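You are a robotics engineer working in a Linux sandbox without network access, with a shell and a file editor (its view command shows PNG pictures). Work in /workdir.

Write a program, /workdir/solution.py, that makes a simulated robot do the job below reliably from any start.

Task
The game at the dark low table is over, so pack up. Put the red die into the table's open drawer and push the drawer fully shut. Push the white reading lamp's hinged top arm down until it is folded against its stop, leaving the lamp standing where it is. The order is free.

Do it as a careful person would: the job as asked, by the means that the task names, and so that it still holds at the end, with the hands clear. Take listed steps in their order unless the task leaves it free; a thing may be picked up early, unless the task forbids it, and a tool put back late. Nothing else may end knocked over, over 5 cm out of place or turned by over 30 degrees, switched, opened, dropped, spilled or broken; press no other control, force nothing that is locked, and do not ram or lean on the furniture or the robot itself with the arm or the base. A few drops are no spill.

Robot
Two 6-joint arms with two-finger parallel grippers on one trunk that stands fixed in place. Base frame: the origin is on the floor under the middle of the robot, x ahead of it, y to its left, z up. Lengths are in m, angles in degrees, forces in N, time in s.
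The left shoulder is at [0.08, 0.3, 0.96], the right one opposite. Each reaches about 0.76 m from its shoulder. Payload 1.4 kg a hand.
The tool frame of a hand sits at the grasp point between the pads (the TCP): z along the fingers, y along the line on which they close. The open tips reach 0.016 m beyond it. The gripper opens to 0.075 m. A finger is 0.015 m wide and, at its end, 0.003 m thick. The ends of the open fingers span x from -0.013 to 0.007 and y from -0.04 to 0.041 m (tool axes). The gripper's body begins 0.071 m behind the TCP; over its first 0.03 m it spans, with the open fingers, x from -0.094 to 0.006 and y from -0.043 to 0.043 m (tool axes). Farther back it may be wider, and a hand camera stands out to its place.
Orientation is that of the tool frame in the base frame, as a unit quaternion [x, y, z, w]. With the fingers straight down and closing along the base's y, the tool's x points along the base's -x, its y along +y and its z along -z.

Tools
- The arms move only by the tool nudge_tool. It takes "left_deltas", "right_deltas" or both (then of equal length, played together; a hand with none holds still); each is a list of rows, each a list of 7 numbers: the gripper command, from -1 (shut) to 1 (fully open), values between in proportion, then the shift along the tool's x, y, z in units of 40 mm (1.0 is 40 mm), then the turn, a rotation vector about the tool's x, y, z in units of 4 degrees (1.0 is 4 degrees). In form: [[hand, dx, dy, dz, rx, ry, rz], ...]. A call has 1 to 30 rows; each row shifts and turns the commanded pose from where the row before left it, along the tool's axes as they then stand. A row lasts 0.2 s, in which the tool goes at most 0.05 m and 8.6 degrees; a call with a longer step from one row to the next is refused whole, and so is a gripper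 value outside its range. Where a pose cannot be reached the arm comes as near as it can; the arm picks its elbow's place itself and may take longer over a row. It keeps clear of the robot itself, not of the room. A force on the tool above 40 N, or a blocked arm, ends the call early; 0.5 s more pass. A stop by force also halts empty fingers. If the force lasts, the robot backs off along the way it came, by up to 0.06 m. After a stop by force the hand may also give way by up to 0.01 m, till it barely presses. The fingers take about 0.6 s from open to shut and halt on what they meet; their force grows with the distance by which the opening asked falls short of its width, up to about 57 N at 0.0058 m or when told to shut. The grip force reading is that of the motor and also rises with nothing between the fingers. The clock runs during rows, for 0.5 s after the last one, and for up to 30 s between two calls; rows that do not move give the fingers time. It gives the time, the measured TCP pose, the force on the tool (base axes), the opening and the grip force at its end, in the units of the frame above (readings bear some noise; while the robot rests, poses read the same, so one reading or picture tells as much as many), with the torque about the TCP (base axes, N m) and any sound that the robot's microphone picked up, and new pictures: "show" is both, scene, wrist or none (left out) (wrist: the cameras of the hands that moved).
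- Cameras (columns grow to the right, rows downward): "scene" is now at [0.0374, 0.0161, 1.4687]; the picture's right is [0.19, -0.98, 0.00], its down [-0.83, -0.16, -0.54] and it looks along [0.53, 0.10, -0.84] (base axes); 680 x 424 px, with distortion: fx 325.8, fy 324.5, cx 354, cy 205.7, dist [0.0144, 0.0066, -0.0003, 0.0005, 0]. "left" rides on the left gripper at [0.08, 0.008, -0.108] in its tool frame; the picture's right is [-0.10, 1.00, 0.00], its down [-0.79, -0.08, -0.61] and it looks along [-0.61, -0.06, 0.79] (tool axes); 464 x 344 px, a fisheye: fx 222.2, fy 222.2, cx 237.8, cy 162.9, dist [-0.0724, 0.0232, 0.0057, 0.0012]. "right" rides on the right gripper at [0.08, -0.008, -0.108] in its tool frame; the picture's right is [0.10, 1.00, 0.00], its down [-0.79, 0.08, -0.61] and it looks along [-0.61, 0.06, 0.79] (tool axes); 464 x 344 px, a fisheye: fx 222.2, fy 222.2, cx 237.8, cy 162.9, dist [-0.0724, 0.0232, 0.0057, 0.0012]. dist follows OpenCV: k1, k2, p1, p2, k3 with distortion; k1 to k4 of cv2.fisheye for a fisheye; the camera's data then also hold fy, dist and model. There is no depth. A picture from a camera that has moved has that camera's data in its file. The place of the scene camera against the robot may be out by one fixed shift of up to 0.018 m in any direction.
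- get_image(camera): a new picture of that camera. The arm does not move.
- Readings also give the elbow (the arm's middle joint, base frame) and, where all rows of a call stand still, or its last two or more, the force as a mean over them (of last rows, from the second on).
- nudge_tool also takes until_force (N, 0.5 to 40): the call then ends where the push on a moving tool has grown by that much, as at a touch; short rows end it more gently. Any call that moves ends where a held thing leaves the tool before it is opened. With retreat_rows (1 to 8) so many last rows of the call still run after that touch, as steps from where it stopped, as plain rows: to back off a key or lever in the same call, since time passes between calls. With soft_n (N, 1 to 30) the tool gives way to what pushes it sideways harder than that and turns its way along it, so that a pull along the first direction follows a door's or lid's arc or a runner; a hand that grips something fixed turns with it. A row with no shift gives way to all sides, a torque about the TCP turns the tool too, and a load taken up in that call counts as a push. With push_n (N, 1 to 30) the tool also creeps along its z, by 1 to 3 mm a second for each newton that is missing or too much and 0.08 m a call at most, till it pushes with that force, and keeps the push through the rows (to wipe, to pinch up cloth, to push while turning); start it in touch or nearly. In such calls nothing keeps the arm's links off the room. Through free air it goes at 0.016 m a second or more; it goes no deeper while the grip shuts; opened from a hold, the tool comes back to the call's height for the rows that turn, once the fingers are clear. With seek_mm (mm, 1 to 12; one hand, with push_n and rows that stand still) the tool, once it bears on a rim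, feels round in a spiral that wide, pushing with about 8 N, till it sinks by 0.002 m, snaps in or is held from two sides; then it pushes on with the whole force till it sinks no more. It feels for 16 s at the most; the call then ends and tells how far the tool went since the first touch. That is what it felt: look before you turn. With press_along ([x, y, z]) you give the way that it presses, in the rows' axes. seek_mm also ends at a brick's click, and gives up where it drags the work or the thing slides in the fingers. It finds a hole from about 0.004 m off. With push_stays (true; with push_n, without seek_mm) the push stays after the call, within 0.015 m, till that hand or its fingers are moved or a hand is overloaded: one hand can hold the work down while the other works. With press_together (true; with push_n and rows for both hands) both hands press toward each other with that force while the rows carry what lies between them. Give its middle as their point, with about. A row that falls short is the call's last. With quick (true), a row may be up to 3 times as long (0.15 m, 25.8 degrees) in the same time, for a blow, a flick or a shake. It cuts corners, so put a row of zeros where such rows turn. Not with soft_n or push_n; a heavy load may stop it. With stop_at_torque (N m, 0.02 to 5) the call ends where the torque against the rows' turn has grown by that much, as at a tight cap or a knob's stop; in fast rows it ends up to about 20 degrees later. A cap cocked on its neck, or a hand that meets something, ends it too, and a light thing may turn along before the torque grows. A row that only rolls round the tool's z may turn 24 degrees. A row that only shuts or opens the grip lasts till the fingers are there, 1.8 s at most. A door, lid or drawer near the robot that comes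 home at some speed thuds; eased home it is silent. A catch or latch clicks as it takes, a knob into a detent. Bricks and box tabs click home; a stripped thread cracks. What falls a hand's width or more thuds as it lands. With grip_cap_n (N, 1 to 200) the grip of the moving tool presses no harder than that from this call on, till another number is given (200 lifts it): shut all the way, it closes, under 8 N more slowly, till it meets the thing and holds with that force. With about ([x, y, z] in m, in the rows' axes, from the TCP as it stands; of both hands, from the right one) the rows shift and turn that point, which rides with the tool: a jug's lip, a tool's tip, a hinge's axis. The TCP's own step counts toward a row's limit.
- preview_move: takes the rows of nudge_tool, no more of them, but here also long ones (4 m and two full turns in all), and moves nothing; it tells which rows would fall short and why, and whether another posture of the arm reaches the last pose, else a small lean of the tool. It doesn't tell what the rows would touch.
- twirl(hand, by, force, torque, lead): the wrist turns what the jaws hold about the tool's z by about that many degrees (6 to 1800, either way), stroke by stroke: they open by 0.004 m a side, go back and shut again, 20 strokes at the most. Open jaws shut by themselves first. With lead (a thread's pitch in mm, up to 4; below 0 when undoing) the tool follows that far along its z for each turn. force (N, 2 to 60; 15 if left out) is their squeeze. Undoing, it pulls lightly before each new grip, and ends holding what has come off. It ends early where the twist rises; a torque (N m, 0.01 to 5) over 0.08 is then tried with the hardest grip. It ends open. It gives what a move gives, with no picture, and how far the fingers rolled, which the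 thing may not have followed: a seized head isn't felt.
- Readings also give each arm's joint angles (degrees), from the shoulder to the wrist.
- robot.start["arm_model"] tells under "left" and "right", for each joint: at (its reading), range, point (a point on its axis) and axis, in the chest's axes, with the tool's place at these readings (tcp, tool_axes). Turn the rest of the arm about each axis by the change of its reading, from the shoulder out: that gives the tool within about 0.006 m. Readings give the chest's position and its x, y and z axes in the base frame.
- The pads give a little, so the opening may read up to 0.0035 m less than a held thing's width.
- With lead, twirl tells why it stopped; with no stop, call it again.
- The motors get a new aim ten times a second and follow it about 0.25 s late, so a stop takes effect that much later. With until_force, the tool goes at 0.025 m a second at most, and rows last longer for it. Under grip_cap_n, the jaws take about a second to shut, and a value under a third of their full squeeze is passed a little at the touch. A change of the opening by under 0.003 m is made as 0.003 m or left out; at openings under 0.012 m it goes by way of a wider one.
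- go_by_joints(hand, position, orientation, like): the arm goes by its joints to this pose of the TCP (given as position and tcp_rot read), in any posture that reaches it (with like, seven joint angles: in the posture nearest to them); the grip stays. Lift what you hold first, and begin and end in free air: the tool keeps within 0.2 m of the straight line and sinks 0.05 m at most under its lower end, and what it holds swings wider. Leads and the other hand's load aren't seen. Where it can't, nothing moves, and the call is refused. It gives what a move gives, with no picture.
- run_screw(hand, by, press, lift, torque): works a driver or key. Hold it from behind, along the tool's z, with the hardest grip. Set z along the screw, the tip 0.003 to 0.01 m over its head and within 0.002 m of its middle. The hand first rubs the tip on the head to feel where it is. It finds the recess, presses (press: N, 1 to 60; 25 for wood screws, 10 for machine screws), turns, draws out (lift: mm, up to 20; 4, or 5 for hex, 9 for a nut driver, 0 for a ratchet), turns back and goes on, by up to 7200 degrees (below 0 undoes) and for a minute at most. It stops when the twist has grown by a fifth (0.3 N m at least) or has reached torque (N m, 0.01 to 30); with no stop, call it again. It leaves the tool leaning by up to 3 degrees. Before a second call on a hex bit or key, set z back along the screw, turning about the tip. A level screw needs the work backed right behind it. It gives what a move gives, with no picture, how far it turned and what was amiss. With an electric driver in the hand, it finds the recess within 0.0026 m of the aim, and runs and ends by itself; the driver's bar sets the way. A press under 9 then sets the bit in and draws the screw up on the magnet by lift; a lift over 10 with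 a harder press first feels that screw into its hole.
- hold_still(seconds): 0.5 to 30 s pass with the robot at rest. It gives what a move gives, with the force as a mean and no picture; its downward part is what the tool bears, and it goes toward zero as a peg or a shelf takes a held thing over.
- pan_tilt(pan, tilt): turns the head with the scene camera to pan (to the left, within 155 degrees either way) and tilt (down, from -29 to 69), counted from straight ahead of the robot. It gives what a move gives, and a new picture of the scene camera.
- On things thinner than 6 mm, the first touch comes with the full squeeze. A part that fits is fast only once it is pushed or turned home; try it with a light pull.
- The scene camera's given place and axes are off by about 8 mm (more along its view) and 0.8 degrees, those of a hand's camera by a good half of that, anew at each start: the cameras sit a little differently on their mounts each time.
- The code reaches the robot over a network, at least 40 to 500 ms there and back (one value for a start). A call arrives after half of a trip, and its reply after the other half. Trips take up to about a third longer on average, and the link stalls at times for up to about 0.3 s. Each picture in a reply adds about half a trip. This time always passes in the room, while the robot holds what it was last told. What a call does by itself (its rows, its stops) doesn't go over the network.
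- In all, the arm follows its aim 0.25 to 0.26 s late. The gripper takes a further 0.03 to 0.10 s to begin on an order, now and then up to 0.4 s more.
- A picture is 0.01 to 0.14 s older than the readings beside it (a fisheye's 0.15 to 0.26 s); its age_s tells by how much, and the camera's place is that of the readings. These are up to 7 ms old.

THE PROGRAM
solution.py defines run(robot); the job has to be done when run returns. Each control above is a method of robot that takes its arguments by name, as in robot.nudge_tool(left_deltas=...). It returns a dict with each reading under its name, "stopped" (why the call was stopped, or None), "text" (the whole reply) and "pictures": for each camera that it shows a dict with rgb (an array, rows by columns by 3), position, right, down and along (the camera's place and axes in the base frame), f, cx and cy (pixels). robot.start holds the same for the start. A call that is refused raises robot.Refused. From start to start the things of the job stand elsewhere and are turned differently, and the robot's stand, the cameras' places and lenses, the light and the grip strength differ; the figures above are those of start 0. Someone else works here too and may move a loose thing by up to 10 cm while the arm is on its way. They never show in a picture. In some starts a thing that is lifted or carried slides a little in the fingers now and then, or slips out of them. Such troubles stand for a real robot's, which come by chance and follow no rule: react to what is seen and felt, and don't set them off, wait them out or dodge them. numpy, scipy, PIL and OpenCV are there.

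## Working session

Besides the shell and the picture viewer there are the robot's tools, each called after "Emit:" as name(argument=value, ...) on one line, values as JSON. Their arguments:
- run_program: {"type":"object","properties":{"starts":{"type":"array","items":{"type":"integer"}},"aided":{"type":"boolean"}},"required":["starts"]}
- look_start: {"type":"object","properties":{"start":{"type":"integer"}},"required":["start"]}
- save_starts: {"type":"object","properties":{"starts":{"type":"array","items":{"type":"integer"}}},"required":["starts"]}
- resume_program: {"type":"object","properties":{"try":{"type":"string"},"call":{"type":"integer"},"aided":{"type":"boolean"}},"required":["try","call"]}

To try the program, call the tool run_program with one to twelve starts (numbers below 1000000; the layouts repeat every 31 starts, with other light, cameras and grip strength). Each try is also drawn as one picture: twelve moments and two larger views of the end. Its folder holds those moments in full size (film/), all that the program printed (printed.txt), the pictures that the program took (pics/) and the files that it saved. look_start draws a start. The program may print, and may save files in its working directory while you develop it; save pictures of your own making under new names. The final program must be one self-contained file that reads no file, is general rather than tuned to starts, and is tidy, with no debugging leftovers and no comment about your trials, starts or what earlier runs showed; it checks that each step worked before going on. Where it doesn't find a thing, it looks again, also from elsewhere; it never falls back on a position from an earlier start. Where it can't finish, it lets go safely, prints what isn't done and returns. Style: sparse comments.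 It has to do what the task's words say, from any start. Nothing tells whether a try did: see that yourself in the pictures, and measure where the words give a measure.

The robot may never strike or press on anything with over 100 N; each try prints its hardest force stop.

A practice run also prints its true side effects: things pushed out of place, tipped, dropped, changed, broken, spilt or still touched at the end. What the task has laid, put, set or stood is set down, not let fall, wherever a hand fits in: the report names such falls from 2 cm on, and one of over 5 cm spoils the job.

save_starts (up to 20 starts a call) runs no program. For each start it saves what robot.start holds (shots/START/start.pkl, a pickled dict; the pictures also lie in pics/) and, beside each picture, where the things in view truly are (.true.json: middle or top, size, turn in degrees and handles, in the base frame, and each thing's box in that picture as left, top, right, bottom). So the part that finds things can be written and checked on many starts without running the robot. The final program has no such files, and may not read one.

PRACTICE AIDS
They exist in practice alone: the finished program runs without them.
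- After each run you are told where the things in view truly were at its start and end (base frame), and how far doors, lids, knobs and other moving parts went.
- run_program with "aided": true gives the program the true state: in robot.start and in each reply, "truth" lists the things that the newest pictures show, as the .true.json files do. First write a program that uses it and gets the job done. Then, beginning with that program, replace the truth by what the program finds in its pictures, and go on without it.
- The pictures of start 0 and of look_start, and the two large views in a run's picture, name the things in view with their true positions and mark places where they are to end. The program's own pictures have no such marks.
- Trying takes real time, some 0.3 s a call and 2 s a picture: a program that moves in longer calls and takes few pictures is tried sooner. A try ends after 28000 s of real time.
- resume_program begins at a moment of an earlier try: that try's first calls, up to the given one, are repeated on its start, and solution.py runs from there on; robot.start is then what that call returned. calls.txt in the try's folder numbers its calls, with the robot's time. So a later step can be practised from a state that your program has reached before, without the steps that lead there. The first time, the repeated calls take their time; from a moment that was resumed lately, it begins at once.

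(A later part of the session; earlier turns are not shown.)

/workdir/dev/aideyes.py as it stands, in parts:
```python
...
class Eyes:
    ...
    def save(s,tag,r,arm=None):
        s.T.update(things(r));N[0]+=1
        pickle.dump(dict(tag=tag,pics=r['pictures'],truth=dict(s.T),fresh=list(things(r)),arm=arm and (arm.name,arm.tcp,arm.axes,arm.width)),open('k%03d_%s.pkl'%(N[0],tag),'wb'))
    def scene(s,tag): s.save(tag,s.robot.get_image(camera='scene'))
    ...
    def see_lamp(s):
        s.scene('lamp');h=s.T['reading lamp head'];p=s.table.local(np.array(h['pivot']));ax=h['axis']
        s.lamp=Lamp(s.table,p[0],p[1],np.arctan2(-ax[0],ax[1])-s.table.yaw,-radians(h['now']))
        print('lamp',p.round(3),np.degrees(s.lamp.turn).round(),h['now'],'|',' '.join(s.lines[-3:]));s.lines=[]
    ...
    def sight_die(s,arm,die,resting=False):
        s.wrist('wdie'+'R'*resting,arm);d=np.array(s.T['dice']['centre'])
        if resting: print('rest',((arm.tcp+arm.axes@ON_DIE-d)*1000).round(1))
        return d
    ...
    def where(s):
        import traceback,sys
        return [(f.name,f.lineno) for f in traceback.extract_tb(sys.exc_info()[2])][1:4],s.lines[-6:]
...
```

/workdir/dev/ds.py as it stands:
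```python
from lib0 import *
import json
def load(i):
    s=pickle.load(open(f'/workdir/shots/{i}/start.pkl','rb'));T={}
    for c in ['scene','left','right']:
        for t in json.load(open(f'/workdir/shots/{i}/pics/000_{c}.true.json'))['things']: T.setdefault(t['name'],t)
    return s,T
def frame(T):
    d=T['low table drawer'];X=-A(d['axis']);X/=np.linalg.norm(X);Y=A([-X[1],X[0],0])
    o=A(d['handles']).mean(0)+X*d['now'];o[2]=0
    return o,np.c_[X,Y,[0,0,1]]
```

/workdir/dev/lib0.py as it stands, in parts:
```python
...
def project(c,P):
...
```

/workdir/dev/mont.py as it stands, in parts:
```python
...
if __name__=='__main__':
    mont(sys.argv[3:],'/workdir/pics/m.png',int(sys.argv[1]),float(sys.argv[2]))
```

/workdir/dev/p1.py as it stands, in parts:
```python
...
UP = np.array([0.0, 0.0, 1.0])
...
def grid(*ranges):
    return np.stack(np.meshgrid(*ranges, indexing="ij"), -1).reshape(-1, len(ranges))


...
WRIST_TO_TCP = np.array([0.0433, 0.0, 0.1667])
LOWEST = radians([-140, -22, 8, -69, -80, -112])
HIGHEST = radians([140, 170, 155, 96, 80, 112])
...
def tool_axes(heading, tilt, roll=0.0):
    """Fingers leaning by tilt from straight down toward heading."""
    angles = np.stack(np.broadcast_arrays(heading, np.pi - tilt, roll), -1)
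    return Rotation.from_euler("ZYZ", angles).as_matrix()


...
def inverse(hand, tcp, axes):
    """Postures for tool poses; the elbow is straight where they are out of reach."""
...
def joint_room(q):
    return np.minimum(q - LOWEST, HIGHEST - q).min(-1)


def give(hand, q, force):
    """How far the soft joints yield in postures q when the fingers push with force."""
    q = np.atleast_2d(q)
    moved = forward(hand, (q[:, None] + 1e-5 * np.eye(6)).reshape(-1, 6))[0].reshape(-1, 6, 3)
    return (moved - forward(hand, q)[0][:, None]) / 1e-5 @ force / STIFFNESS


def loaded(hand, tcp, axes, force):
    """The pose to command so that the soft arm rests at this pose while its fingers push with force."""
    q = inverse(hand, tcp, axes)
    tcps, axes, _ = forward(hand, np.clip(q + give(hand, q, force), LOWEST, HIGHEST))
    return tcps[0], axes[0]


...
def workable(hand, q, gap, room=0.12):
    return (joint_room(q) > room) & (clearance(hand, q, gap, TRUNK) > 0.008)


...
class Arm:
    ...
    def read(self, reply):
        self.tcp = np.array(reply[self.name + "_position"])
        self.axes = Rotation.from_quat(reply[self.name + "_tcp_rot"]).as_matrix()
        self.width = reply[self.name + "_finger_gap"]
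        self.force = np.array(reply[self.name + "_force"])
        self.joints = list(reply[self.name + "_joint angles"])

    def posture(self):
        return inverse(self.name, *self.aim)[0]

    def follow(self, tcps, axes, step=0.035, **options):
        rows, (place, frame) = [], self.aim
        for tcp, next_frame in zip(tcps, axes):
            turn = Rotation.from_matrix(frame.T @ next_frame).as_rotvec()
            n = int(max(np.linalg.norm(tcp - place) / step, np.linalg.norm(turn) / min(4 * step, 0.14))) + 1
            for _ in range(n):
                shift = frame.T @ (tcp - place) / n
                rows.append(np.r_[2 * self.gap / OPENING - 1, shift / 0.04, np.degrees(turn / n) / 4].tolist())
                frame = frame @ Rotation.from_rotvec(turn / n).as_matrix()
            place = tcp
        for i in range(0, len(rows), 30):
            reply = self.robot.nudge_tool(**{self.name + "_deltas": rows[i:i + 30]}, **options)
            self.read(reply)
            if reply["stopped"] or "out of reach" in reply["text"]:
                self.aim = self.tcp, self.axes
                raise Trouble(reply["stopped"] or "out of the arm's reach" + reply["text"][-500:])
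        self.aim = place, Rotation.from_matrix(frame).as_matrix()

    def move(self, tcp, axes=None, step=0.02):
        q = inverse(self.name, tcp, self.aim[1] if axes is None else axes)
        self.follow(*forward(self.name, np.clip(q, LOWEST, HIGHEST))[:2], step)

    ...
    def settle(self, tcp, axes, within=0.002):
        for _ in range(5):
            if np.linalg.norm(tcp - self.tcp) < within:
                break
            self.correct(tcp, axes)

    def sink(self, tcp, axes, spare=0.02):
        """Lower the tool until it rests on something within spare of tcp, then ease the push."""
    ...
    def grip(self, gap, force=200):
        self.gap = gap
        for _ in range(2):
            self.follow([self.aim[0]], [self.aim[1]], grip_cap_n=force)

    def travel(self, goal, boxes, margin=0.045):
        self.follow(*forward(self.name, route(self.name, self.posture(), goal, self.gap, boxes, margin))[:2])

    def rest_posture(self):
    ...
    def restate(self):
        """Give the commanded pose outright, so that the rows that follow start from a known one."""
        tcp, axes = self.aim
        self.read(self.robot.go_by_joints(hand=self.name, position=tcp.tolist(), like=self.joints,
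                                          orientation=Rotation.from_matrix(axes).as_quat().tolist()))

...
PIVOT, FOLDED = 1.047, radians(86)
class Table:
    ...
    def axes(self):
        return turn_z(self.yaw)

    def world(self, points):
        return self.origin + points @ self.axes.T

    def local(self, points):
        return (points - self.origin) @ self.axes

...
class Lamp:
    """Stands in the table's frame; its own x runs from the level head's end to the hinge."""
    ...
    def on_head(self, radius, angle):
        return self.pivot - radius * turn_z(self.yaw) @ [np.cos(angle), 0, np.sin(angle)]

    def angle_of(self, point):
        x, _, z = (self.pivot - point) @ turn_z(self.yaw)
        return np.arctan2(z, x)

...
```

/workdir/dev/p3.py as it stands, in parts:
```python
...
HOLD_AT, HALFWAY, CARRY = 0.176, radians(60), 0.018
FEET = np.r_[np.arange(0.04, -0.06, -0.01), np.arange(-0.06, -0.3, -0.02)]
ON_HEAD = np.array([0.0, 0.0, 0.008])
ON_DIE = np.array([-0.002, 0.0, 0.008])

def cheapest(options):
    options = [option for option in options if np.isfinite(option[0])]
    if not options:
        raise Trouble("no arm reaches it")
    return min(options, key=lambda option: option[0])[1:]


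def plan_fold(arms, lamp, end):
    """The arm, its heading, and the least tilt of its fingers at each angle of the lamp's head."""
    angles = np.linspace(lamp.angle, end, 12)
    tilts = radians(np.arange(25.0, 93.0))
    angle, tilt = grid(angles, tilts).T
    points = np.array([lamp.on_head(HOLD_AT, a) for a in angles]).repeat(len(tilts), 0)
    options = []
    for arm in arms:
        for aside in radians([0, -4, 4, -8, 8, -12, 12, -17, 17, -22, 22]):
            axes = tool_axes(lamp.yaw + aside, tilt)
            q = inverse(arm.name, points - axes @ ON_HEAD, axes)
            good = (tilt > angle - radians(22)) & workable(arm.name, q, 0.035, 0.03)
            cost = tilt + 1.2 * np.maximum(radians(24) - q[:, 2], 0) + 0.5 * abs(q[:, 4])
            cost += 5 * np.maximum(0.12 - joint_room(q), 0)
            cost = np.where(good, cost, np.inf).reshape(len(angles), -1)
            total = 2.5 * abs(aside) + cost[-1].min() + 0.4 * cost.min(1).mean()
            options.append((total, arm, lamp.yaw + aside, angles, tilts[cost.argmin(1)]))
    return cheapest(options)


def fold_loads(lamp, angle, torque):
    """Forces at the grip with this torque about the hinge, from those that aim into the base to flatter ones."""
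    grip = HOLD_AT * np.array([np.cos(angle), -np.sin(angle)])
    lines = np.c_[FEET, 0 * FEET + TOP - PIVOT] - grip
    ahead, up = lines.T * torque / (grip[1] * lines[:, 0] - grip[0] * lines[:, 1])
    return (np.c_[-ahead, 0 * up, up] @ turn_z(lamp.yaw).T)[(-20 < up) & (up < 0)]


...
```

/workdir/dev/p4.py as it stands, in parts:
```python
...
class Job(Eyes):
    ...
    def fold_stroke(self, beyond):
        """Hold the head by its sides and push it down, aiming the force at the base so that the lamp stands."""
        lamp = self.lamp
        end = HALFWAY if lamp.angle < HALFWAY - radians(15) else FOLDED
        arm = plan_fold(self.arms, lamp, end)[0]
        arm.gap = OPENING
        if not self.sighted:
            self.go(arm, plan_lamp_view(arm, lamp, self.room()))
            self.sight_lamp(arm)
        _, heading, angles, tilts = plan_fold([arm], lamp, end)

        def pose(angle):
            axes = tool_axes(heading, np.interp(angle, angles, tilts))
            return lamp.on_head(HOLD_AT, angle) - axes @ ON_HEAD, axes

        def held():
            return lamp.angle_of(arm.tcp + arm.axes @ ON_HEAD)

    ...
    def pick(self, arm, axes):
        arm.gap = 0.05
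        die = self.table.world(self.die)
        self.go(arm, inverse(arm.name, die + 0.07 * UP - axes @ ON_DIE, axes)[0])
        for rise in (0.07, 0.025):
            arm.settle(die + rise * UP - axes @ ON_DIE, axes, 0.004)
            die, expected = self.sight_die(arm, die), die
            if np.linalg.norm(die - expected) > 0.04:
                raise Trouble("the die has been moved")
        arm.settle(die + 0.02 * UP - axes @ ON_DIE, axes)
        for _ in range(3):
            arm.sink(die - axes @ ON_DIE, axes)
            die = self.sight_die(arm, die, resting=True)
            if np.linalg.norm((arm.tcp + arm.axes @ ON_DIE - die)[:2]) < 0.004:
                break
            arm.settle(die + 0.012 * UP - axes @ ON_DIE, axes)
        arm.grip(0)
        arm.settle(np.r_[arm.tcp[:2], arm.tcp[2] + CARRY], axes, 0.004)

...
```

Emit:
run_program(starts=[14], aided=true)

```text
start 14: the program ran to its end; ended at 25 s after 17 calls; force stops 0; side effects: none; picture: runs/025_start14/film.png
truly, at the start (base frame, m): dice middle [0.687, -0.092, 0.763], turned -17.0 degrees; inside of the low table drawer top [0.621, -0.199, 0.673], turned -135.0 degrees; low table drawer middle [0.598, -0.176, 0.683], slid to 0.12 (shut 0.0, open 0.22); reading lamp head middle [0.578, -0.298, 1.047], turned to -0.0 degrees (shut -86.0, open 0.0); reading lamp key middle [0.617, -0.291, 0.776], slid to -0.0 (shut 0.0, open 0.001); reading lamp middle [0.62, -0.34, 0.905], turned -135.0 degrees; coaster middle [0.628, -0.122, 0.676], turned -135.0 degrees
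truly, at the end (base frame, m): dice middle [0.687, -0.092, 0.763], turned -17.0 degrees; low table drawer middle [0.598, -0.176, 0.683], slid to 0.12 (shut 0.0, open 0.22); reading lamp head middle [0.578, -0.298, 1.047], turned to -0.0 degrees (shut -86.0, open 0.0); reading lamp middle [0.62, -0.34, 0.905], turned -135.0 degrees; reading lamp key middle [0.617, -0.291, 0.776], slid to -0.0 (shut 0.0, open 0.001)
truly, parts that move: low table drawer slides from 0 (shut) to 220 (open) mm: 120 at the start, 120 to 120 on the way, 120 at the end; reading lamp head turns from -86 (shut) to 0 (open) degrees: -0 at the start, -0 to -0 on the way, -0 at the end; reading lamp key slides from 0 (shut) to 1 (open) mm: -0 at the start, -0 to -0 on the way, -0 at the end
lamp [ 0.184 -0.1    1.047] 0.0 -0.0 | 
[ 16.  73.  45.  91. -15.  27.] [[ 16.  71.  42.  93. -17.  31.]
 [ 17.  69.  40.  95. -20.  35.]
 [ 18.  67.  37.  96. -23.  40.]
 [ 18.  64.  34.  98. -25.  44.]
 [ 19.  62.  31.  99. -28.  48.]
 [ 20.  60.  29. 101. -31.  52.]
 [ 20.  58.  26. 103. -33.  56.]
 [ 21.  56.  23. 104. -36.  60.]]
out of the arm's reach3, 0.02, 0.02]
right_finger_gap: 0.075
right_grasp_force: 0.0
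right_joint angles: [20.2, 29.9, 0.0, 42.1, 87.1, 122.9, 55.4]
right_elbow: [0.202, -0.2479, 1.189]
right hand out of reach, approached as far as the arm can: row 8 (row 8: joint 4 at its end (1 is at the shoulder); short by 0.005 m and 4.0 degrees)
right joints allow a turn about the tool's z of: [60.0, 0.0]
chest position: [-0.0, 0.0, 0.96]
chest axes: [[1.0, 0.0, 0.0], [0.0, 1.0, 0.0], [0.0, 0.0, 1.0]]
head pan, tilt: [-20.0, 45.9]
```

```bash
cd /workdir/dev; cat > t10.py <<'E'
import time
exec(open('p1.py').read()+open('p3.py').read())
from ds import load,frame
class A_:
    def __init__(s,n): s.name=n
arms=[A_('left'),A_('right')]
for i in [0,1,6,7,8,10,15,18,21,22,26,27]:
    s,T=load(i);o,M=frame(T);t=Table(o[0],o[1],np.arctan2(M[1,0],M[0,0]),.12);l=Lamp(t,.184,-.1,0,HALFWAY)
    arm,hd,an,ti=plan_fold(arms,l,FOLDED)
    R=tool_axes(hd,ti[-1]);p=l.on_head(HOLD_AT,FOLDED)-R@ON_HEAD;q=inverse(arm.name,p,R)[0]
    out=[]
    for F in fold_loads(l,FOLDED,1.4):
        a=loaded(arm.name,p,R,F);lag=np.linalg.norm(a[0]-p)
        if lag<.089: out=(F@t.axes).round(1),np.degrees(give(arm.name,q,F)[0]).round(),round(lag,3),round((F@t.axes)[0]*.116+F[2]*.051,2);break
    print(i,arm.name,np.degrees([hd-l.yaw,ti[0],ti[-1]]).round(),np.degrees(q).round(),out)
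E
python3 t10.py
```

```text
0 right [-12.  60.  88.] [ 19.   5.  18. -11.  14.  -0.] (array([ 7.5,  0. , -6.6]), array([ 2., -3.,  2.,  7.,  1.,  0.]), np.float64(0.088), np.float64(0.53))
1 right [ 0. 51. 72.] [26. 16. 25. 10. 18. -6.] (array([ 7.4,  0. , -7.7]), array([ 1., -3.,  2.,  4., -0., -0.]), np.float64(0.076), np.float64(0.47))
6 right [ 0. 38. 65.] [  6.  48.  79.   6. -45.  28.] (array([  7.1,  -0. , -13.2]), array([-2., -5.,  3.,  7.,  3., -0.]), np.float64(0.089), np.float64(0.15))
7 right [-4. 59. 89.] [ 32.   3.  15. -11.   9.  -0.] (array([ 7.5,  0. , -6.6]), array([ 1., -3.,  2.,  7.,  0.,  0.]), np.float64(0.086), np.float64(0.53))
8 right [ 0. 38. 65.] [  6.  53.  91. -13.  -6.   3.] (array([  7.2,   0. , -11.5]), array([-0., -4.,  2.,  7.,  0., -0.]), np.float64(0.084), np.float64(0.24))
10 left [ 0. 42. 65.] [-46.  25.  38.  12.   1.  -0.] (array([ 7.3, -0. , -9.2]), array([ 0., -4.,  2.,  5., -0., -0.]), np.float64(0.083), np.float64(0.38))
15 right [ 0. 38. 65.] [  9.  72. 119.  -8. -47.  30.] (array([  6.9,   0. , -15.4]), array([-1., -4.,  2.,  8.,  4., -0.]), np.float64(0.076), np.float64(0.02))
18 right [ 0. 45. 65.] [ 20.  23.  33.  17.  23. -11.] (array([ 7.3,  0. , -9.2]), array([ 1., -4.,  2.,  4., -0., -0.]), np.float64(0.082), np.float64(0.38))
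21 left [ 0. 45. 65.] [-56.  21.  30.  16.  10.  -5.] (array([ 7.3, -0. , -9.2]), array([ 1., -4.,  2.,  5., -0., -0.]), np.float64(0.085), np.float64(0.38))
22 right [-4. 57. 76.] [  5.  13.  23.   7.  35. -10.] (array([ 7.4,  0. , -7.7]), array([ 2., -4.,  2.,  5., -0.,  0.]), np.float64(0.081), np.float64(0.47))
26 right [ 0. 38. 65.] [ -0.  62. 106. -20.   0.  -0.] (array([  7.2,   0. , -11.5]), array([ 0., -4.,  2.,  7., -0., -0.]), np.float64(0.075), np.float64(0.24))
27 right [ 0. 38. 65.] [ -3.  61. 102.  -9. -37.  21.] (array([  7.1,  -0. , -13.2]), array([-1., -4.,  2.,  8.,  2., -0.]), np.float64(0.08), np.float64(0.15))
```

```bash
cd /workdir/dev; cat > x1.py <<'E'
def run(robot):
    job=Job(robot)
    job.scene('x');job.survey=None
    s=job;d=s.T['low table drawer'];X=-np.array(d['axis']);X/=np.linalg.norm(X);o=np.mean(d['handles'],0)+X*d['now']
    s.table=Table(o[0],o[1],np.arctan2(X[1],X[0]),.12);s.see_lamp();lamp=s.lamp
    arm=min(job.arms,key=lambda a:np.linalg.norm(a.tcp-lamp.pivot));arm.gap=0
    arm.restate();tcp0,axes=arm.tcp,arm.axes;a0=lamp.angle_of(arm.tcp+arm.axes@ON_HEAD)
    def show(k):
        r=robot.hold_still(seconds=.5);arm.read(r);s.scene('x');h=s.T['reading lamp head']
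        j=np.array(r[arm.name+'_joint angles'])
        print(k,h['now'],((s.table.local(np.array(h['pivot']))-lamp.place)*1000).round(),'tcp',((arm.tcp-lamp.pivot)@s.table.axes*1000).round(),'aim',((arm.aim[0]-lamp.pivot)@s.table.axes*1000).round(),'F',(np.array(r[arm.name+'_force'])@s.table.axes).round(),'j',np.array([j[0],90-j[1],j[3]-13.8,j[4]+13.8,j[5]-90,j[6]]).round(),'qc',np.degrees(arm.posture()).round())
    show('start')
    for fh,fv in [(0,3),(0,5.5),(3,6),(6,6.3),(8,6.5),(10,6.7)]:
        F=s.table.axes@[fh,0,-fv]
        aim=loaded(arm.name,tcp0+s.table.axes[:,0]*.0006*fh,axes,F)
        if np.linalg.norm(aim[0]-arm.tcp)>.097: break
        arm.move(*aim,.01);show((fh,fv))
    r=robot.nudge_tool(**{arm.name+'_deltas':[[-1,0,0,0,0,0,0]]*10},push_n=10,press_along=(arm.aim[1].T@-UP).tolist(),push_stays=True)
    print(r['stopped'],r['text'][r['text'].find('right_elbow'):r['text'].find('chest position')]);show('push')
E
cat p1.py aideyes.py p3.py p4.py x1.py > ../solution.py
```

```text
(no output)
```

Emit:
resume_program(try="019_start38", call=87, aided=true)

```text
start 38: the program ran to its end; ended at 153 s after 26 calls; force stops 0; side effects: lamp head is still touched; picture: runs/026_start38/film.png
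truly, at the start (base frame, m): dice middle [0.532, 0.301, 0.763], turned 162.0 degrees; inside of the low table drawer top [0.553, 0.126, 0.673], turned -45.0 degrees; low table drawer middle [0.53, 0.103, 0.683], slid to 0.12 (shut 0.0, open 0.22); reading lamp head middle [0.651, 0.083, 1.047], turned to -0.0 degrees (shut -86.0, open 0.0); coaster middle [0.475, 0.133, 0.676], turned -45.0 degrees; reading lamp key middle [0.645, 0.122, 0.776], slid to -0.0 (shut 0.0, open 0.001); reading lamp middle [0.693, 0.125, 0.905], turned -45.0 degrees; low table middle [0.778, 0.351, 0.632], turned -45.0 degrees
truly, at the end (base frame, m): dice middle [0.532, 0.301, 0.763], turned 162.0 degrees; low table drawer middle [0.53, 0.103, 0.683], slid to 0.12 (shut 0.0, open 0.22); reading lamp head middle [0.706, 0.134, 0.962], turned to -85.1 degrees (shut -86.0, open 0.0); reading lamp middle [0.692, 0.121, 0.905], turned -47.0 degrees; reading lamp key middle [0.644, 0.121, 0.776], slid to -0.0 (shut 0.0, open 0.001); low table middle [0.778, 0.351, 0.632], turned -45.0 degrees; coaster middle [0.475, 0.133, 0.676], turned -45.0 degrees; bolster middle [1.015, 0.111, 0.582]
truly, parts that move: low table drawer slides from 0 (shut) to 220 (open) mm: 120 at the start, 120 to 120 on the way, 120 at the end; reading lamp head turns from -86 (shut) to 0 (open) degrees: -0 at the start, -85.1 to -0 on the way, -85.1 at the end; reading lamp key slides from 0 (shut) to 1 (open) mm: -0 at the start, -0 to -0 on the way, -0 at the end
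lamp [ 0.183 -0.102  1.047] -0.0 -83.9 | 
start -83.9 [0. 0. 0.] tcp [ -26.    4. -174.] aim [ -27.    3. -175.] F [ 1. -0. -0.] j [ 32.   8.  22. -11. -10.  -1.] qc [ 32.   8.  23. -11.  10.  -1.]
(0, 3) -83.9 [0. 0. 0.] tcp [ -27.    3. -177.] aim [ -37.    6. -219.] F [-1. -0.  2.] j [ 32.   8.  23. -12. -10.  -1.] qc [32.  6. 24. -7. 10. -1.]
(0, 5.5) -83.8 [-1.  0.  0.] tcp [ -27.    4. -178.] aim [ -48.    9. -256.] F [ 6. -2.  3.] j [ 32.   8.  23. -12. -10.  -2.] qc [32.  5. 25. -4. 10. -1.]
(3, 6) -83.9 [0. 0. 0.] tcp [ -26.    7. -179.] aim [ -45.   13. -256.] F [-10.   2.   7.] j [ 32.   7.  21. -10. -10.  -2.] qc [32.  4. 23. -3. 10. -1.]
(6, 6.3) -83.9 [1. 0. 0.] tcp [ -24.    8. -179.] aim [ -41.   17. -252.] F [-9.  2.  8.] j [ 32.   6.  19.  -8. -10.  -2.] qc [33.  3. 20. -2. 10. -1.]
(8, 6.5) -84.1 [2. 1. 0.] tcp [ -22.    8. -178.] aim [ -38.   20. -250.] F [-10.   1.   6.] j [ 32.   5.  17.  -7. -10.  -2.] qc [33.  2. 18. -2. 10. -1.]
(10, 6.7) -84.3 [3. 0. 0.] tcp [ -21.    9. -178.] aim [ -35.   23. -248.] F [-8.  0.  6.] j [ 32.   5.  16.  -6. -10.  -2.] qc [33.  1. 16. -1. 10. -1.]
None right_elbow: [0.2999, -0.148, 0.956]
right joints allow a turn about the tool's z of: [20.0, -110.0]

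push -85.1 [-3. -1.  0.] tcp [ -15.    6. -180.] aim [ -35.   23. -248.] F [-21.   4.  12.] j [ 32.  -2.   7. -10. -10.  -1.] qc [33.  1. 16. -1. 10. -1.]
```

```bash
cd /workdir/dev; python3 - <<'E'
s=open('p1.py').read()
s=s.replace(''' + reply["text"][-500:]''','')
s=s.replace('LOWEST = radians([-140, -22, 8, -69, -80, -112])','LOWEST = radians([-140, -22, 6, -69, -80, -112])')
s=s.replace('''    def travel(self, goal, boxes, margin=0.045):
''','''    def travel(self, goal, boxes, margin=0.045):
        goal = np.clip(goal, LOWEST, HIGHEST)
''')
open('p1.py','w').write(s)
s=open('p3.py').read()
old=s[s.index('def plan_fold('):s.index('def fold_loads')]
new='''def plan_fold(arms, lamp, end):
    """The arm, its heading, where the head lies in its fingers, and their tilt at each angle of the head."""
    angles = np.linspace(lamp.angle, end, 12)
    tilts = radians(np.arange(25.0, 93.0))
    angle, tilt = grid(angles, tilts).T
    points = np.array([lamp.on_head(HOLD_AT, a) for a in angles]).repeat(len(tilts), 0)
    options = []
    for arm in arms:
        for aside, shallow in grid(radians([0, -4, 4, -8, 8, -12, 12, -17, 17, -22, 22]), [0, 0.004]):
            axes = tool_axes(lamp.yaw + aside, tilt)
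            hold = np.array([0, 0, 0.008 + shallow])
            q = inverse(arm.name, points - axes @ hold, axes)
            before = inverse(arm.name, points - axes @ hold - 0.05 * axes[:, :, 2], axes)
            good = (tilt > angle - radians(22)) & workable(arm.name, q, 0.035, 0.03) & (joint_room(before) > 0.03)
            cost = tilt + 1.2 * np.maximum(radians(24) - q[:, 2], 0) + 0.5 * abs(q[:, 4])
            cost += 5 * np.maximum(0.12 - joint_room(q), 0)
            cost = np.where(good, cost, np.inf).reshape(len(angles), -1)
            total = 2.5 * abs(aside) + 30 * shallow + cost[-1].min() + 0.4 * cost.min(1).mean()
            options.append((total, arm, lamp.yaw + aside, hold, angles, tilts[cost.argmin(1)]))
    return cheapest(options)


'''
s=s.replace(old,new).replace('ON_HEAD = np.array([0.0, 0.0, 0.008])\n','')
open('p3.py','w').write(s)
s=open('p4.py').read()
s=s.replace('_, heading, angles, tilts = plan_fold','_, heading, hold, angles, tilts = plan_fold').replace('ON_HEAD','hold')
old=s[s.index("        arm.settle(die + 0.02 * UP - axes @ ON_DIE, axes)"):s.index("        arm.grip(0)\n")]
new='''        spot = die - axes @ ON_DIE
        for rise in (0.02, 0.014, 0.014):
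            arm.settle(spot + rise * UP, axes)
            arm.sink(spot, axes)
            miss = (self.sight_die(arm, die, resting=True) - arm.tcp - arm.axes @ ON_DIE) * [1, 1, 0]
            if np.linalg.norm(miss) < 0.005:
                break
            spot = spot + miss
'''
s=s.replace(old,new)
open('p4.py','w').write(s)
s=open('aideyes.py').read()
s=s.replace('arm.axes@ON_HEAD','arm.axes[:,2]*.008')
open('aideyes.py','w').write(s)
s=open('t10.py').read()
s=s.replace('arm,hd,an,ti=','arm,hd,ON_HEAD,an,ti=').replace('print(i,arm.name,','l.angle=0;a1,h1,o1,_,t1=plan_fold(arms,l,HALFWAY);print(i,a1.name,o1[2],np.degrees([h1-l.yaw,t1[0],t1[-1]]).round(),"|",arm.name,ON_HEAD[2],').replace(',out)',')')
open('t10.py','w').write(s)
E
python3 t10.py
cat > data.py <<'E'
import glob,pickle,numpy as np
from lib0 import *
def items(tag,pat='*'):
    for f in sorted(glob.glob('/workdir/runs/%s/k*_%s.pkl'%(pat,tag))):
        yield f
def get(f):
    d=pickle.load(open(f,'rb'));d['pic']=list(d['pics'].values())[0];d['name']=f.split('/')[-2]+'/'+f.split('/')[-1][:-4]
    T=d['truth'];dr=T['low table drawer'];X=-np.array(dr['axis']);X/=np.linalg.norm(X);o=np.mean(dr['handles'],0)+X*dr['now']
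    d['table']=(o[0],o[1],np.arctan2(X[1],X[0]),dr['now'])
    return d
E
python3 -c "
from data import *
for t in 'first rest lamp wlamp mid die wdrawer wdie wdieR drawer'.split(): print(t,len(list(items(t))))
d=get(list(items('wlamp'))[3]);print({k:v for k,v in d['pic'].items() if k!='rgb'},d['arm'])
import json;print(json.dumps(d['truth'])[:3000])"
```

```text
0 right 0.008 [ 0. 60. 64.] | right 0.012 [-8. 60. 88.] [ 18.   5.  18. -11.  19.  -1.]
1 right 0.008 [ 0. 49. 51.] | right 0.008 [ 0. 51. 72.] [26. 16. 25. 10. 18. -6.]
6 right 0.008 [ 0. 47. 38.] | right 0.008 [ 0. 38. 65.] [  6.  48.  79.   6. -45.  28.]
7 right 0.008 [ 0. 54. 59.] | right 0.012 [ 0. 59. 88.] [ 31.   4.  17. -11.  14.  -1.]
8 right 0.008 [ 0. 27. 38.] | right 0.008 [ 0. 38. 65.] [  6.  53.  91. -13.  -6.   3.]
10 left 0.008 [ 0. 40. 42.] | left 0.008 [ 0. 42. 65.] [-46.  25.  38.  12.   1.  -0.]
15 right 0.008 [ 4. 51. 38.] | right 0.008 [ 0. 38. 65.] [  9.  72. 119.  -8. -47.  30.]
18 right 0.008 [ 0. 45. 45.] | right 0.008 [ 0. 45. 65.] [ 20.  23.  33.  17.  23. -11.]
21 left 0.008 [ 0. 43. 45.] | left 0.008 [ 0. 45. 65.] [-56.  21.  30.  16.  10.  -5.]
22 right 0.008 [ 0. 61. 59.] | right 0.008 [-4. 57. 76.] [  5.  13.  23.   7.  35. -10.]
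26 right 0.008 [ 0. 25. 38.] | right 0.008 [ 0. 38. 65.] [ -0.  62. 106. -20.   0.  -0.]
27 right 0.008 [ 0. 34. 38.] | right 0.008 [ 0. 38. 65.] [ -3.  61. 102.  -9. -37.  21.]
first 30
rest 60
lamp 102
wlamp 30
mid 43
die 61
wdrawer 31
wdie 65
wdieR 39
drawer 27
{'position': array([ 0.2828, -0.2606,  1.1502]), 'right': array([-0.0888,  0.9949, -0.0481]), 'down': array([0.381 , 0.0786, 0.9213]), 'along': array([ 0.9203,  0.0634, -0.386 ]), 'f': 222.2, 'cx': 237.8, 'cy': 162.9, 'fy': 222.2, 'dist': array([-0.0724,  0.0232,  0.0057,  0.0012]), 'model': 'fisheye', 'age_s': 0.181} ('right', array([ 0.4056, -0.2524,  1.0957]), array([[-8.69948126e-01, -6.31121741e-03,  4.93102855e-01],
       [-5.29134387e-03,  9.99980002e-01,  3.46357052e-03],
       [-4.93114854e-01,  4.03949910e-04, -8.69964124e-01]]), 0.0749)
{"dice": {"name": "dice", "centre": [0.585, -0.058, 0.763], "size": [0.016, 0.016, 0.016], "yaw": -155.0, "tilt": 0, "foot_top_z": [0.755, 0.771]}, "low table drawer": {"name": "low table drawer", "centre": [0.497, -0.152, 0.683], "handles": [[0.35, 0.008, 0.695], [0.35, -0.312, 0.695]], "moves": "slides", "axis": [-1.0, 0.0, 0.0], "now": 0.12, "shut_open": [0.0, 0.22]}, "reading lamp head": {"name": "reading lamp head", "centre": [0.569, -0.252, 1.047], "handles": [[0.485, -0.252, 1.047]], "moves": "turns", "axis": [0.0, 1.0, 0.0], "pivot": [0.655, -0.252, 1.047], "now": -0.0, "shut_open": [-86.0, 0.0]}, "reading lamp key": {"name": "reading lamp key", "centre": [0.592, -0.219, 0.776], "handles": [[0.592, -0.22, 0.777]], "moves": "slides", "axis": [0.0, 0.0, -1.0], "now": -0.0, "shut_open": [0.0, 0.001]}, "coaster": {"name": "coaster", "centre": [0.48, -0.092, 0.676], "size": [0.1, 0.1, 0.006], "yaw": -90.0, "tilt": 0, "foot_top_z": [0.673, 0.679]}, "reading lamp":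 {"name": "reading lamp", "centre": [0.628, -0.252, 0.905], "size": [0.12, 0.13, 0.3], "yaw": -90.0, "tilt": 0, "foot_top_z": [0.755, 1.055]}}
```

```bash
cd /workdir/dev; cat > show.py <<'E'
from data import *
from PIL import Image
def gam(rgb,g=.6): return (255*(rgb/255.)**g).astype(np.uint8)
def sheet(ims,cols,out='/workdir/pics/m.png'):
    h=max(i.shape[0] for i in ims);w=max(i.shape[1] for i in ims);S=np.zeros((h*((len(ims)+cols-1)//cols),w*cols,3),np.uint8)
    for j,i in enumerate(ims): S[(j//cols)*h:(j//cols)*h+i.shape[0],(j%cols)*w:(j%cols)*w+i.shape[1]]=i
    Image.fromarray(S).save(out)
def label(im,t):
    im=np.ascontiguousarray(im);cv2.putText(im,t,(2,12),0,.42,(0,255,255),1);return im
E
python3 -c "
from show import *
F=list(items('wlamp','01[89]*'));sheet([label(gam(get(f)['pic']['rgb'][::-1,::-1])[:,30:440],get(f)['name']) for f in F[:18:2]],3)"
```

```text
(no output)
```

View /workdir/pics/m.png

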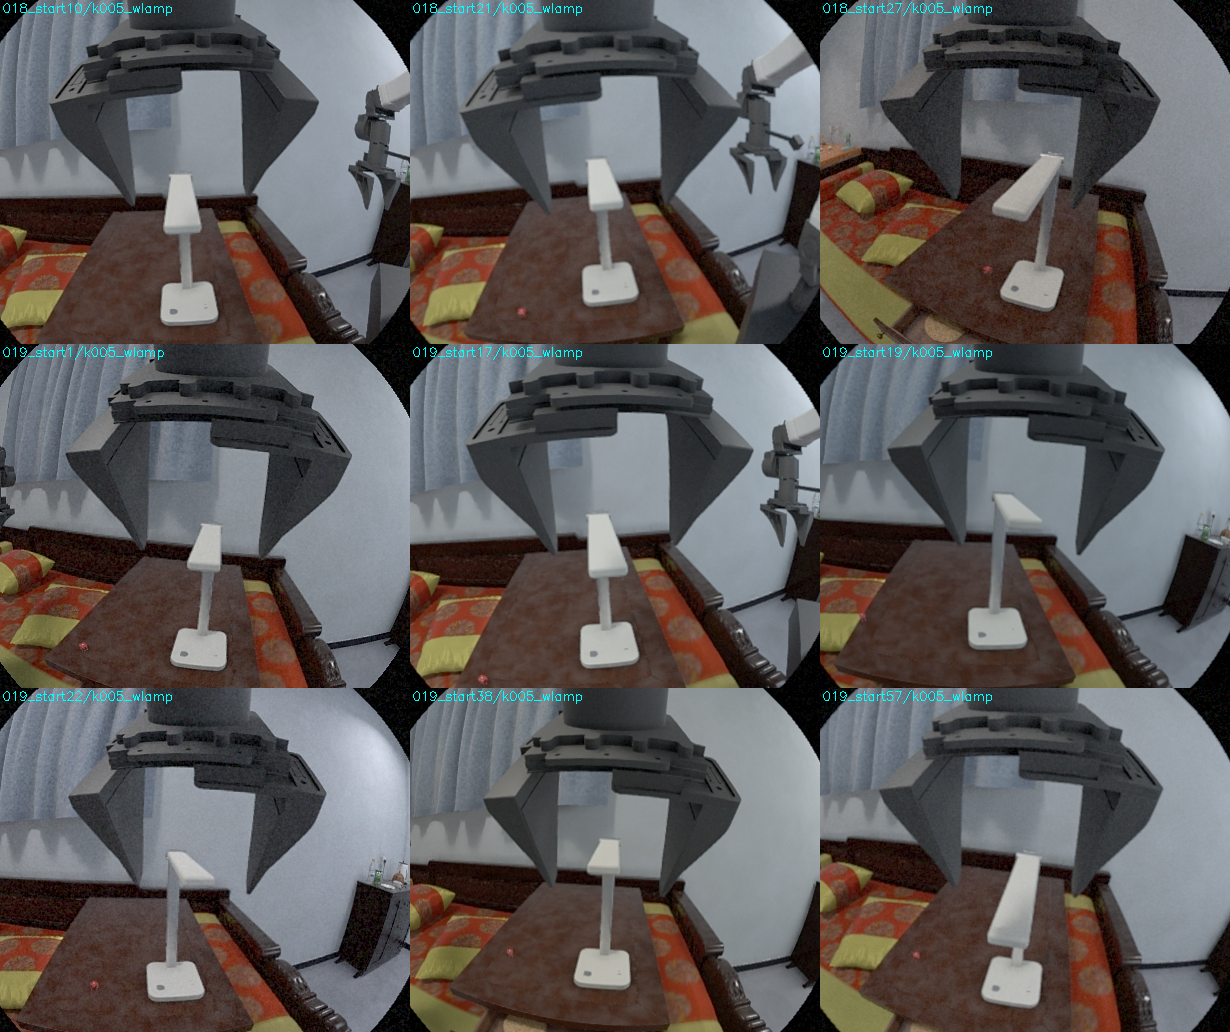

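```bash
cd /workdir/dev; python3 -c "
from show import *
ims=[]
for run in ['019_start1','018_start26','019_start17']:
  for f in list(items('lamp',run))[:3]:
    d=get(f);x,y,yaw,_=d['table'];c=project(d['pic'],[x+.12*np.cos(yaw),y+.12*np.sin(yaw),.8])[0].astype(int)
    im=cv2.getRectSubPix(d['pic']['rgb'],(250,230),(float(c[0]),float(c[1]-20)))
    ims.append(label(cv2.resize(gam(im),None,fx=2,fy=2,interpolation=cv2.INTER_CUBIC),d['name']))
sheet(ims,3)"
```

```text
(no output)
```

View /workdir/pics/m.png

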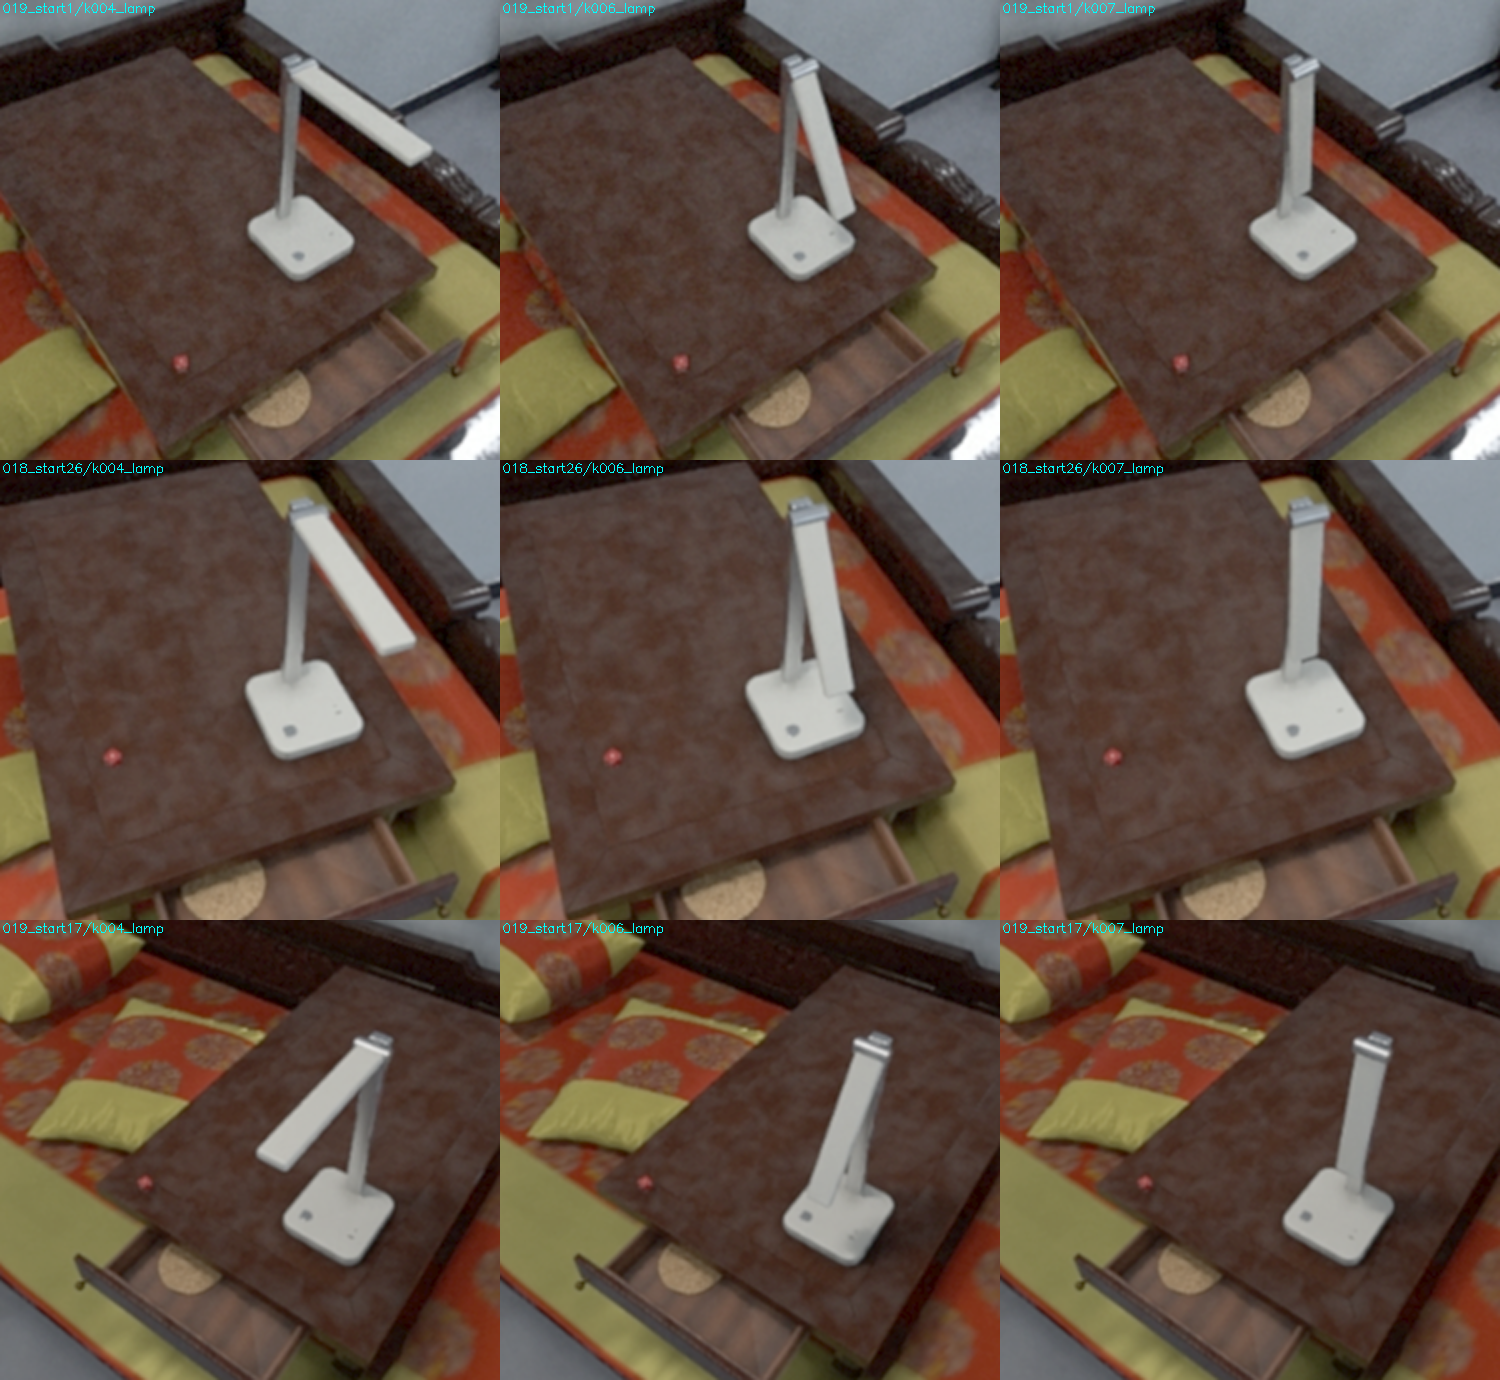

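```bash
cd /workdir/dev; cat > c1.py <<'E'
from show import *
from p1 import Table,grid
rows=[]
seen=set()
for f in list(items('lamp','01[6-9]*')):
    run=f.split('/')[-2].split('_')[1]
    if run in seen: continue
    seen.add(run);d=get(f);t=Table(*d['table']);p=d['pic'];im=cv2.GaussianBlur(p['rgb'].astype(np.float32),(0,0),1.5)
    def col(P):
        uv=project(p,t.world(P)).round().astype(int);ok=(uv>=0).all(1)&(uv<[680,424]).all(1);c=np.log(im[uv[ok,1],uv[ok,0]]+2)
        return np.c_[c[:,0],c[:,0]-c[:,1],c[:,1]-c[:,2]]
    top=col(grid(np.arange(.06,.7,.03),np.arange(.03,.19,.02),[.755]));base=col(grid([.14,.15],[-.1,-.11],[.774]))
    g=np.log(im+2).reshape(-1,3);br=g[g[:,2]>np.percentile(g[:,2],60)]
    print(run,'top',np.median(top,0).round(2),top.std(0).round(2),'base',np.median(base,0).round(2),'grey',np.median(np.c_[br[:,0],br[:,0]-br[:,1],br[:,1]-br[:,2]],0).round(2),'mean %.0f'%im.mean(),p['f'].__round__(),p['position'].round(2))
E
python3 c1.py; python3 -c "
from show import *
F=list(items('first','01[89]*'));sheet([label(gam(get(f)['pic']['rgb']),get(f)['name']) for f in [F[1],F[2],F[6],F[15]]],2)"
```

```text
start0 top [3.62 0.47 0.2 ] [0.05 0.06 0.06] base [ 5.04 -0.01  0.03] grey [ 4.41 -0.09 -0.11] mean 61 326 [0.05 0.   1.49]
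start8 top [3.79 0.48 0.21] [0.08 0.08 0.06] base [5.19 0.   0.04] grey [ 4.64 -0.07 -0.07] mean 67 347 [ 0.05 -0.03  1.49]
start7 top [3.7  0.58 0.29] [0.06 0.08 0.06] base [5.09 0.06 0.08] grey [ 4.48 -0.   -0.05] mean 59 330 [0.05 0.03 1.49]
start10 top [3.55 0.46 0.18] [0.56 0.22 0.1 ] base [4.89 0.01 0.04] grey [ 4.39 -0.07 -0.08] mean 57 274 [ 0.05 -0.02  1.49]
start15 top [3.68 0.51 0.23] [0.08 0.08 0.06] base [5.01 0.01 0.05] grey [ 4.5  -0.05 -0.06] mean 59 344 [ 0.04 -0.04  1.49]
start21 top [3.76 0.49 0.23] [0.08 0.08 0.06] base [5.07 0.   0.06] grey [ 4.61 -0.07 -0.06] mean 68 322 [ 0.05 -0.03  1.49]
start26 top [3.76 0.47 0.21] [0.07 0.08 0.06] base [ 5.17 -0.01  0.04] grey [ 4.64 -0.09 -0.08] mean 65 356 [ 0.05 -0.04  1.49]
start27 top [3.7  0.48 0.22] [0.08 0.08 0.06] base [5.1  0.   0.05] grey [ 4.51 -0.06 -0.06] mean 61 357 [ 0.04 -0.05  1.49]
start6 top [3.54 0.48 0.19] [0.38 0.17 0.08] base [ 4.93 -0.01  0.03] grey [ 4.45 -0.09 -0.09] mean 60 283 [ 0.05 -0.03  1.49]
start1 top [3.64 0.48 0.21] [0.07 0.08 0.06] base [ 5.05 -0.01  0.03] grey [ 4.46 -0.09 -0.1 ] mean 62 310 [0.05 0.02 1.49]
start14 top [3.72 0.45 0.18] [0.48 0.19 0.08] base [ 5.09 -0.01  0.04] grey [ 4.46 -0.07 -0.07] mean 63 345 [ 0.05 -0.03  1.49]
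start17 top [3.62 0.49 0.22] [0.52 0.21 0.09] base [4.95 0.01 0.05] grey [ 4.46 -0.06 -0.06] mean 61 298 [ 0.05 -0.02  1.49]
start18 top [3.68 0.53 0.24] [0.06 0.07 0.06] base [5.08 0.03 0.05] grey [ 4.47 -0.04 -0.09] mean 60 335 [0.05 0.   1.49]
start19 top [3.6  0.4  0.14] [0.05 0.06 0.05] base [ 5.03 -0.06 -0.01] grey [ 4.43 -0.14 -0.14] mean 64 320 [0.05 0.   1.49]
start2 top [3.53 0.52 0.21] [0.06 0.07 0.05] base [4.96 0.01 0.03] grey [ 4.39 -0.06 -0.1 ] mean 58 282 [0.05 0.   1.49]
start22 top [3.66 0.5  0.23] [0.09 0.07 0.05] base [5.06 0.   0.04] grey [ 4.49 -0.07 -0.09] mean 63 299 [ 0.05 -0.02  1.49]
start28 top [3.63 0.53 0.23] [0.45 0.19 0.1 ] base [4.92 0.03 0.06] grey [ 4.55 -0.04 -0.06] mean 63 284 [ 0.05 -0.03  1.49]
start38 top [3.48 0.48 0.21] [0.1  0.08 0.07] base [ 4.93 -0.03  0.03] grey [ 4.35 -0.09 -0.1 ] mean 54 329 [0.05 0.03 1.49]
start4 top [3.65 0.54 0.23] [0.06 0.07 0.06] base [5.05 0.03 0.05] grey [ 4.5  -0.03 -0.08] mean 65 265 [0.05 0.02 1.49]
start57 top [3.74 0.45 0.18] [0.07 0.08 0.05] base [ 5.13 -0.03  0.02] grey [ 4.65 -0.1  -0.09] mean 65 351 [ 0.05 -0.04  1.49]
start70 top [3.71 0.51 0.24] [0.06 0.08 0.06] base [5.1  0.01 0.06] grey [ 4.57 -0.07 -0.07] mean 64 283 [ 0.05 -0.02  1.49]
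```

View /workdir/pics/m.png

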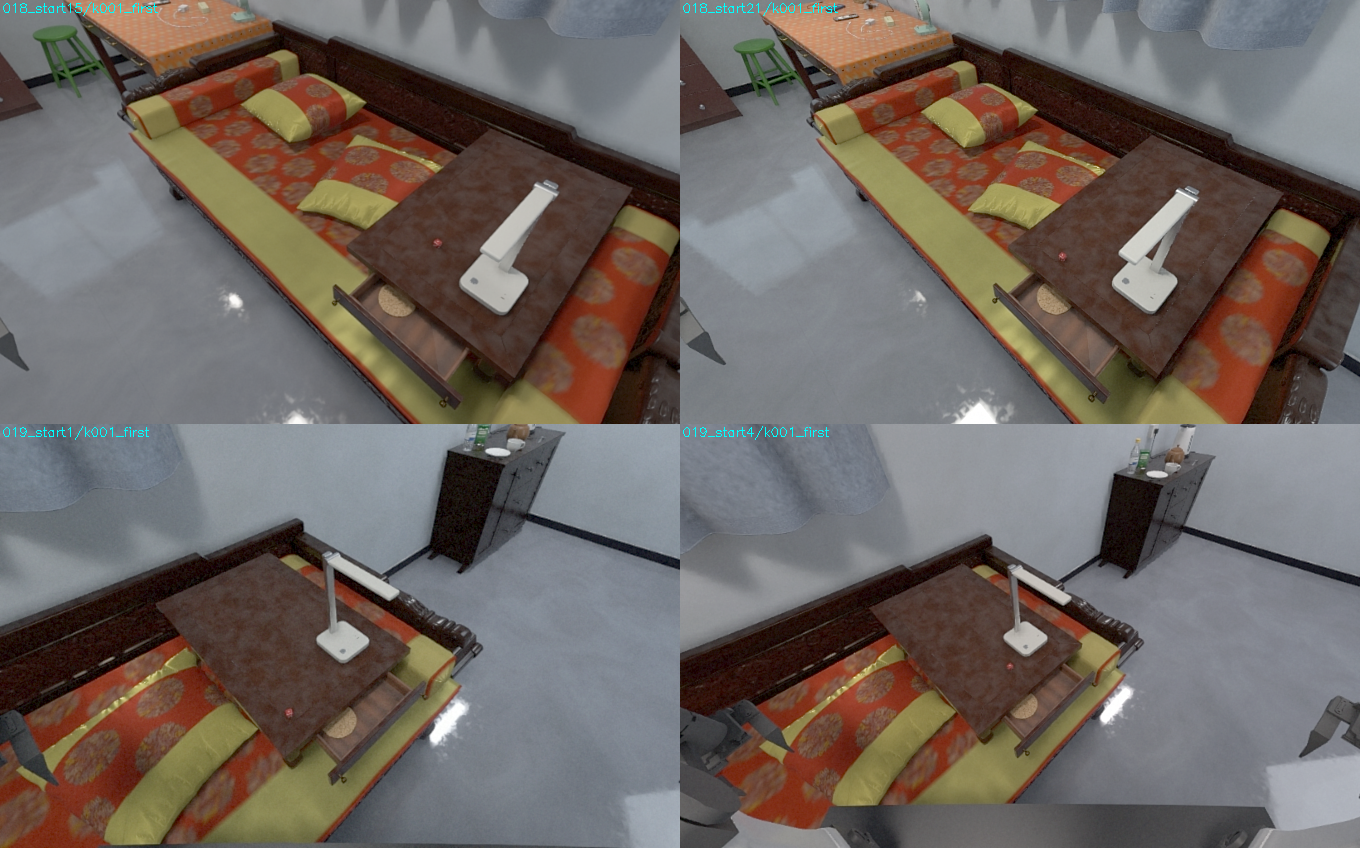

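```bash
cd /workdir/dev; python3 -c "
from show import *
def im(f): return label(gam(get(f)['pic']['rgb'][::-1,::-1])[:,50:410],f.split('/')[-2][4:]+f.split('/')[-1][4:-4])
R=list(items('rest','01[89]*'));W=list(items('wdrawer','01[89]*'));D=list(items('wdieR','024*'));E=list(items('wdie','024*'))
sheet([im(f) for f in [R[0],R[1],R[12],R[13],W[0],W[3],W[7],W[12],E[0],D[0],D[5],D[-1]]],4)"
```

```text
(no output)
```

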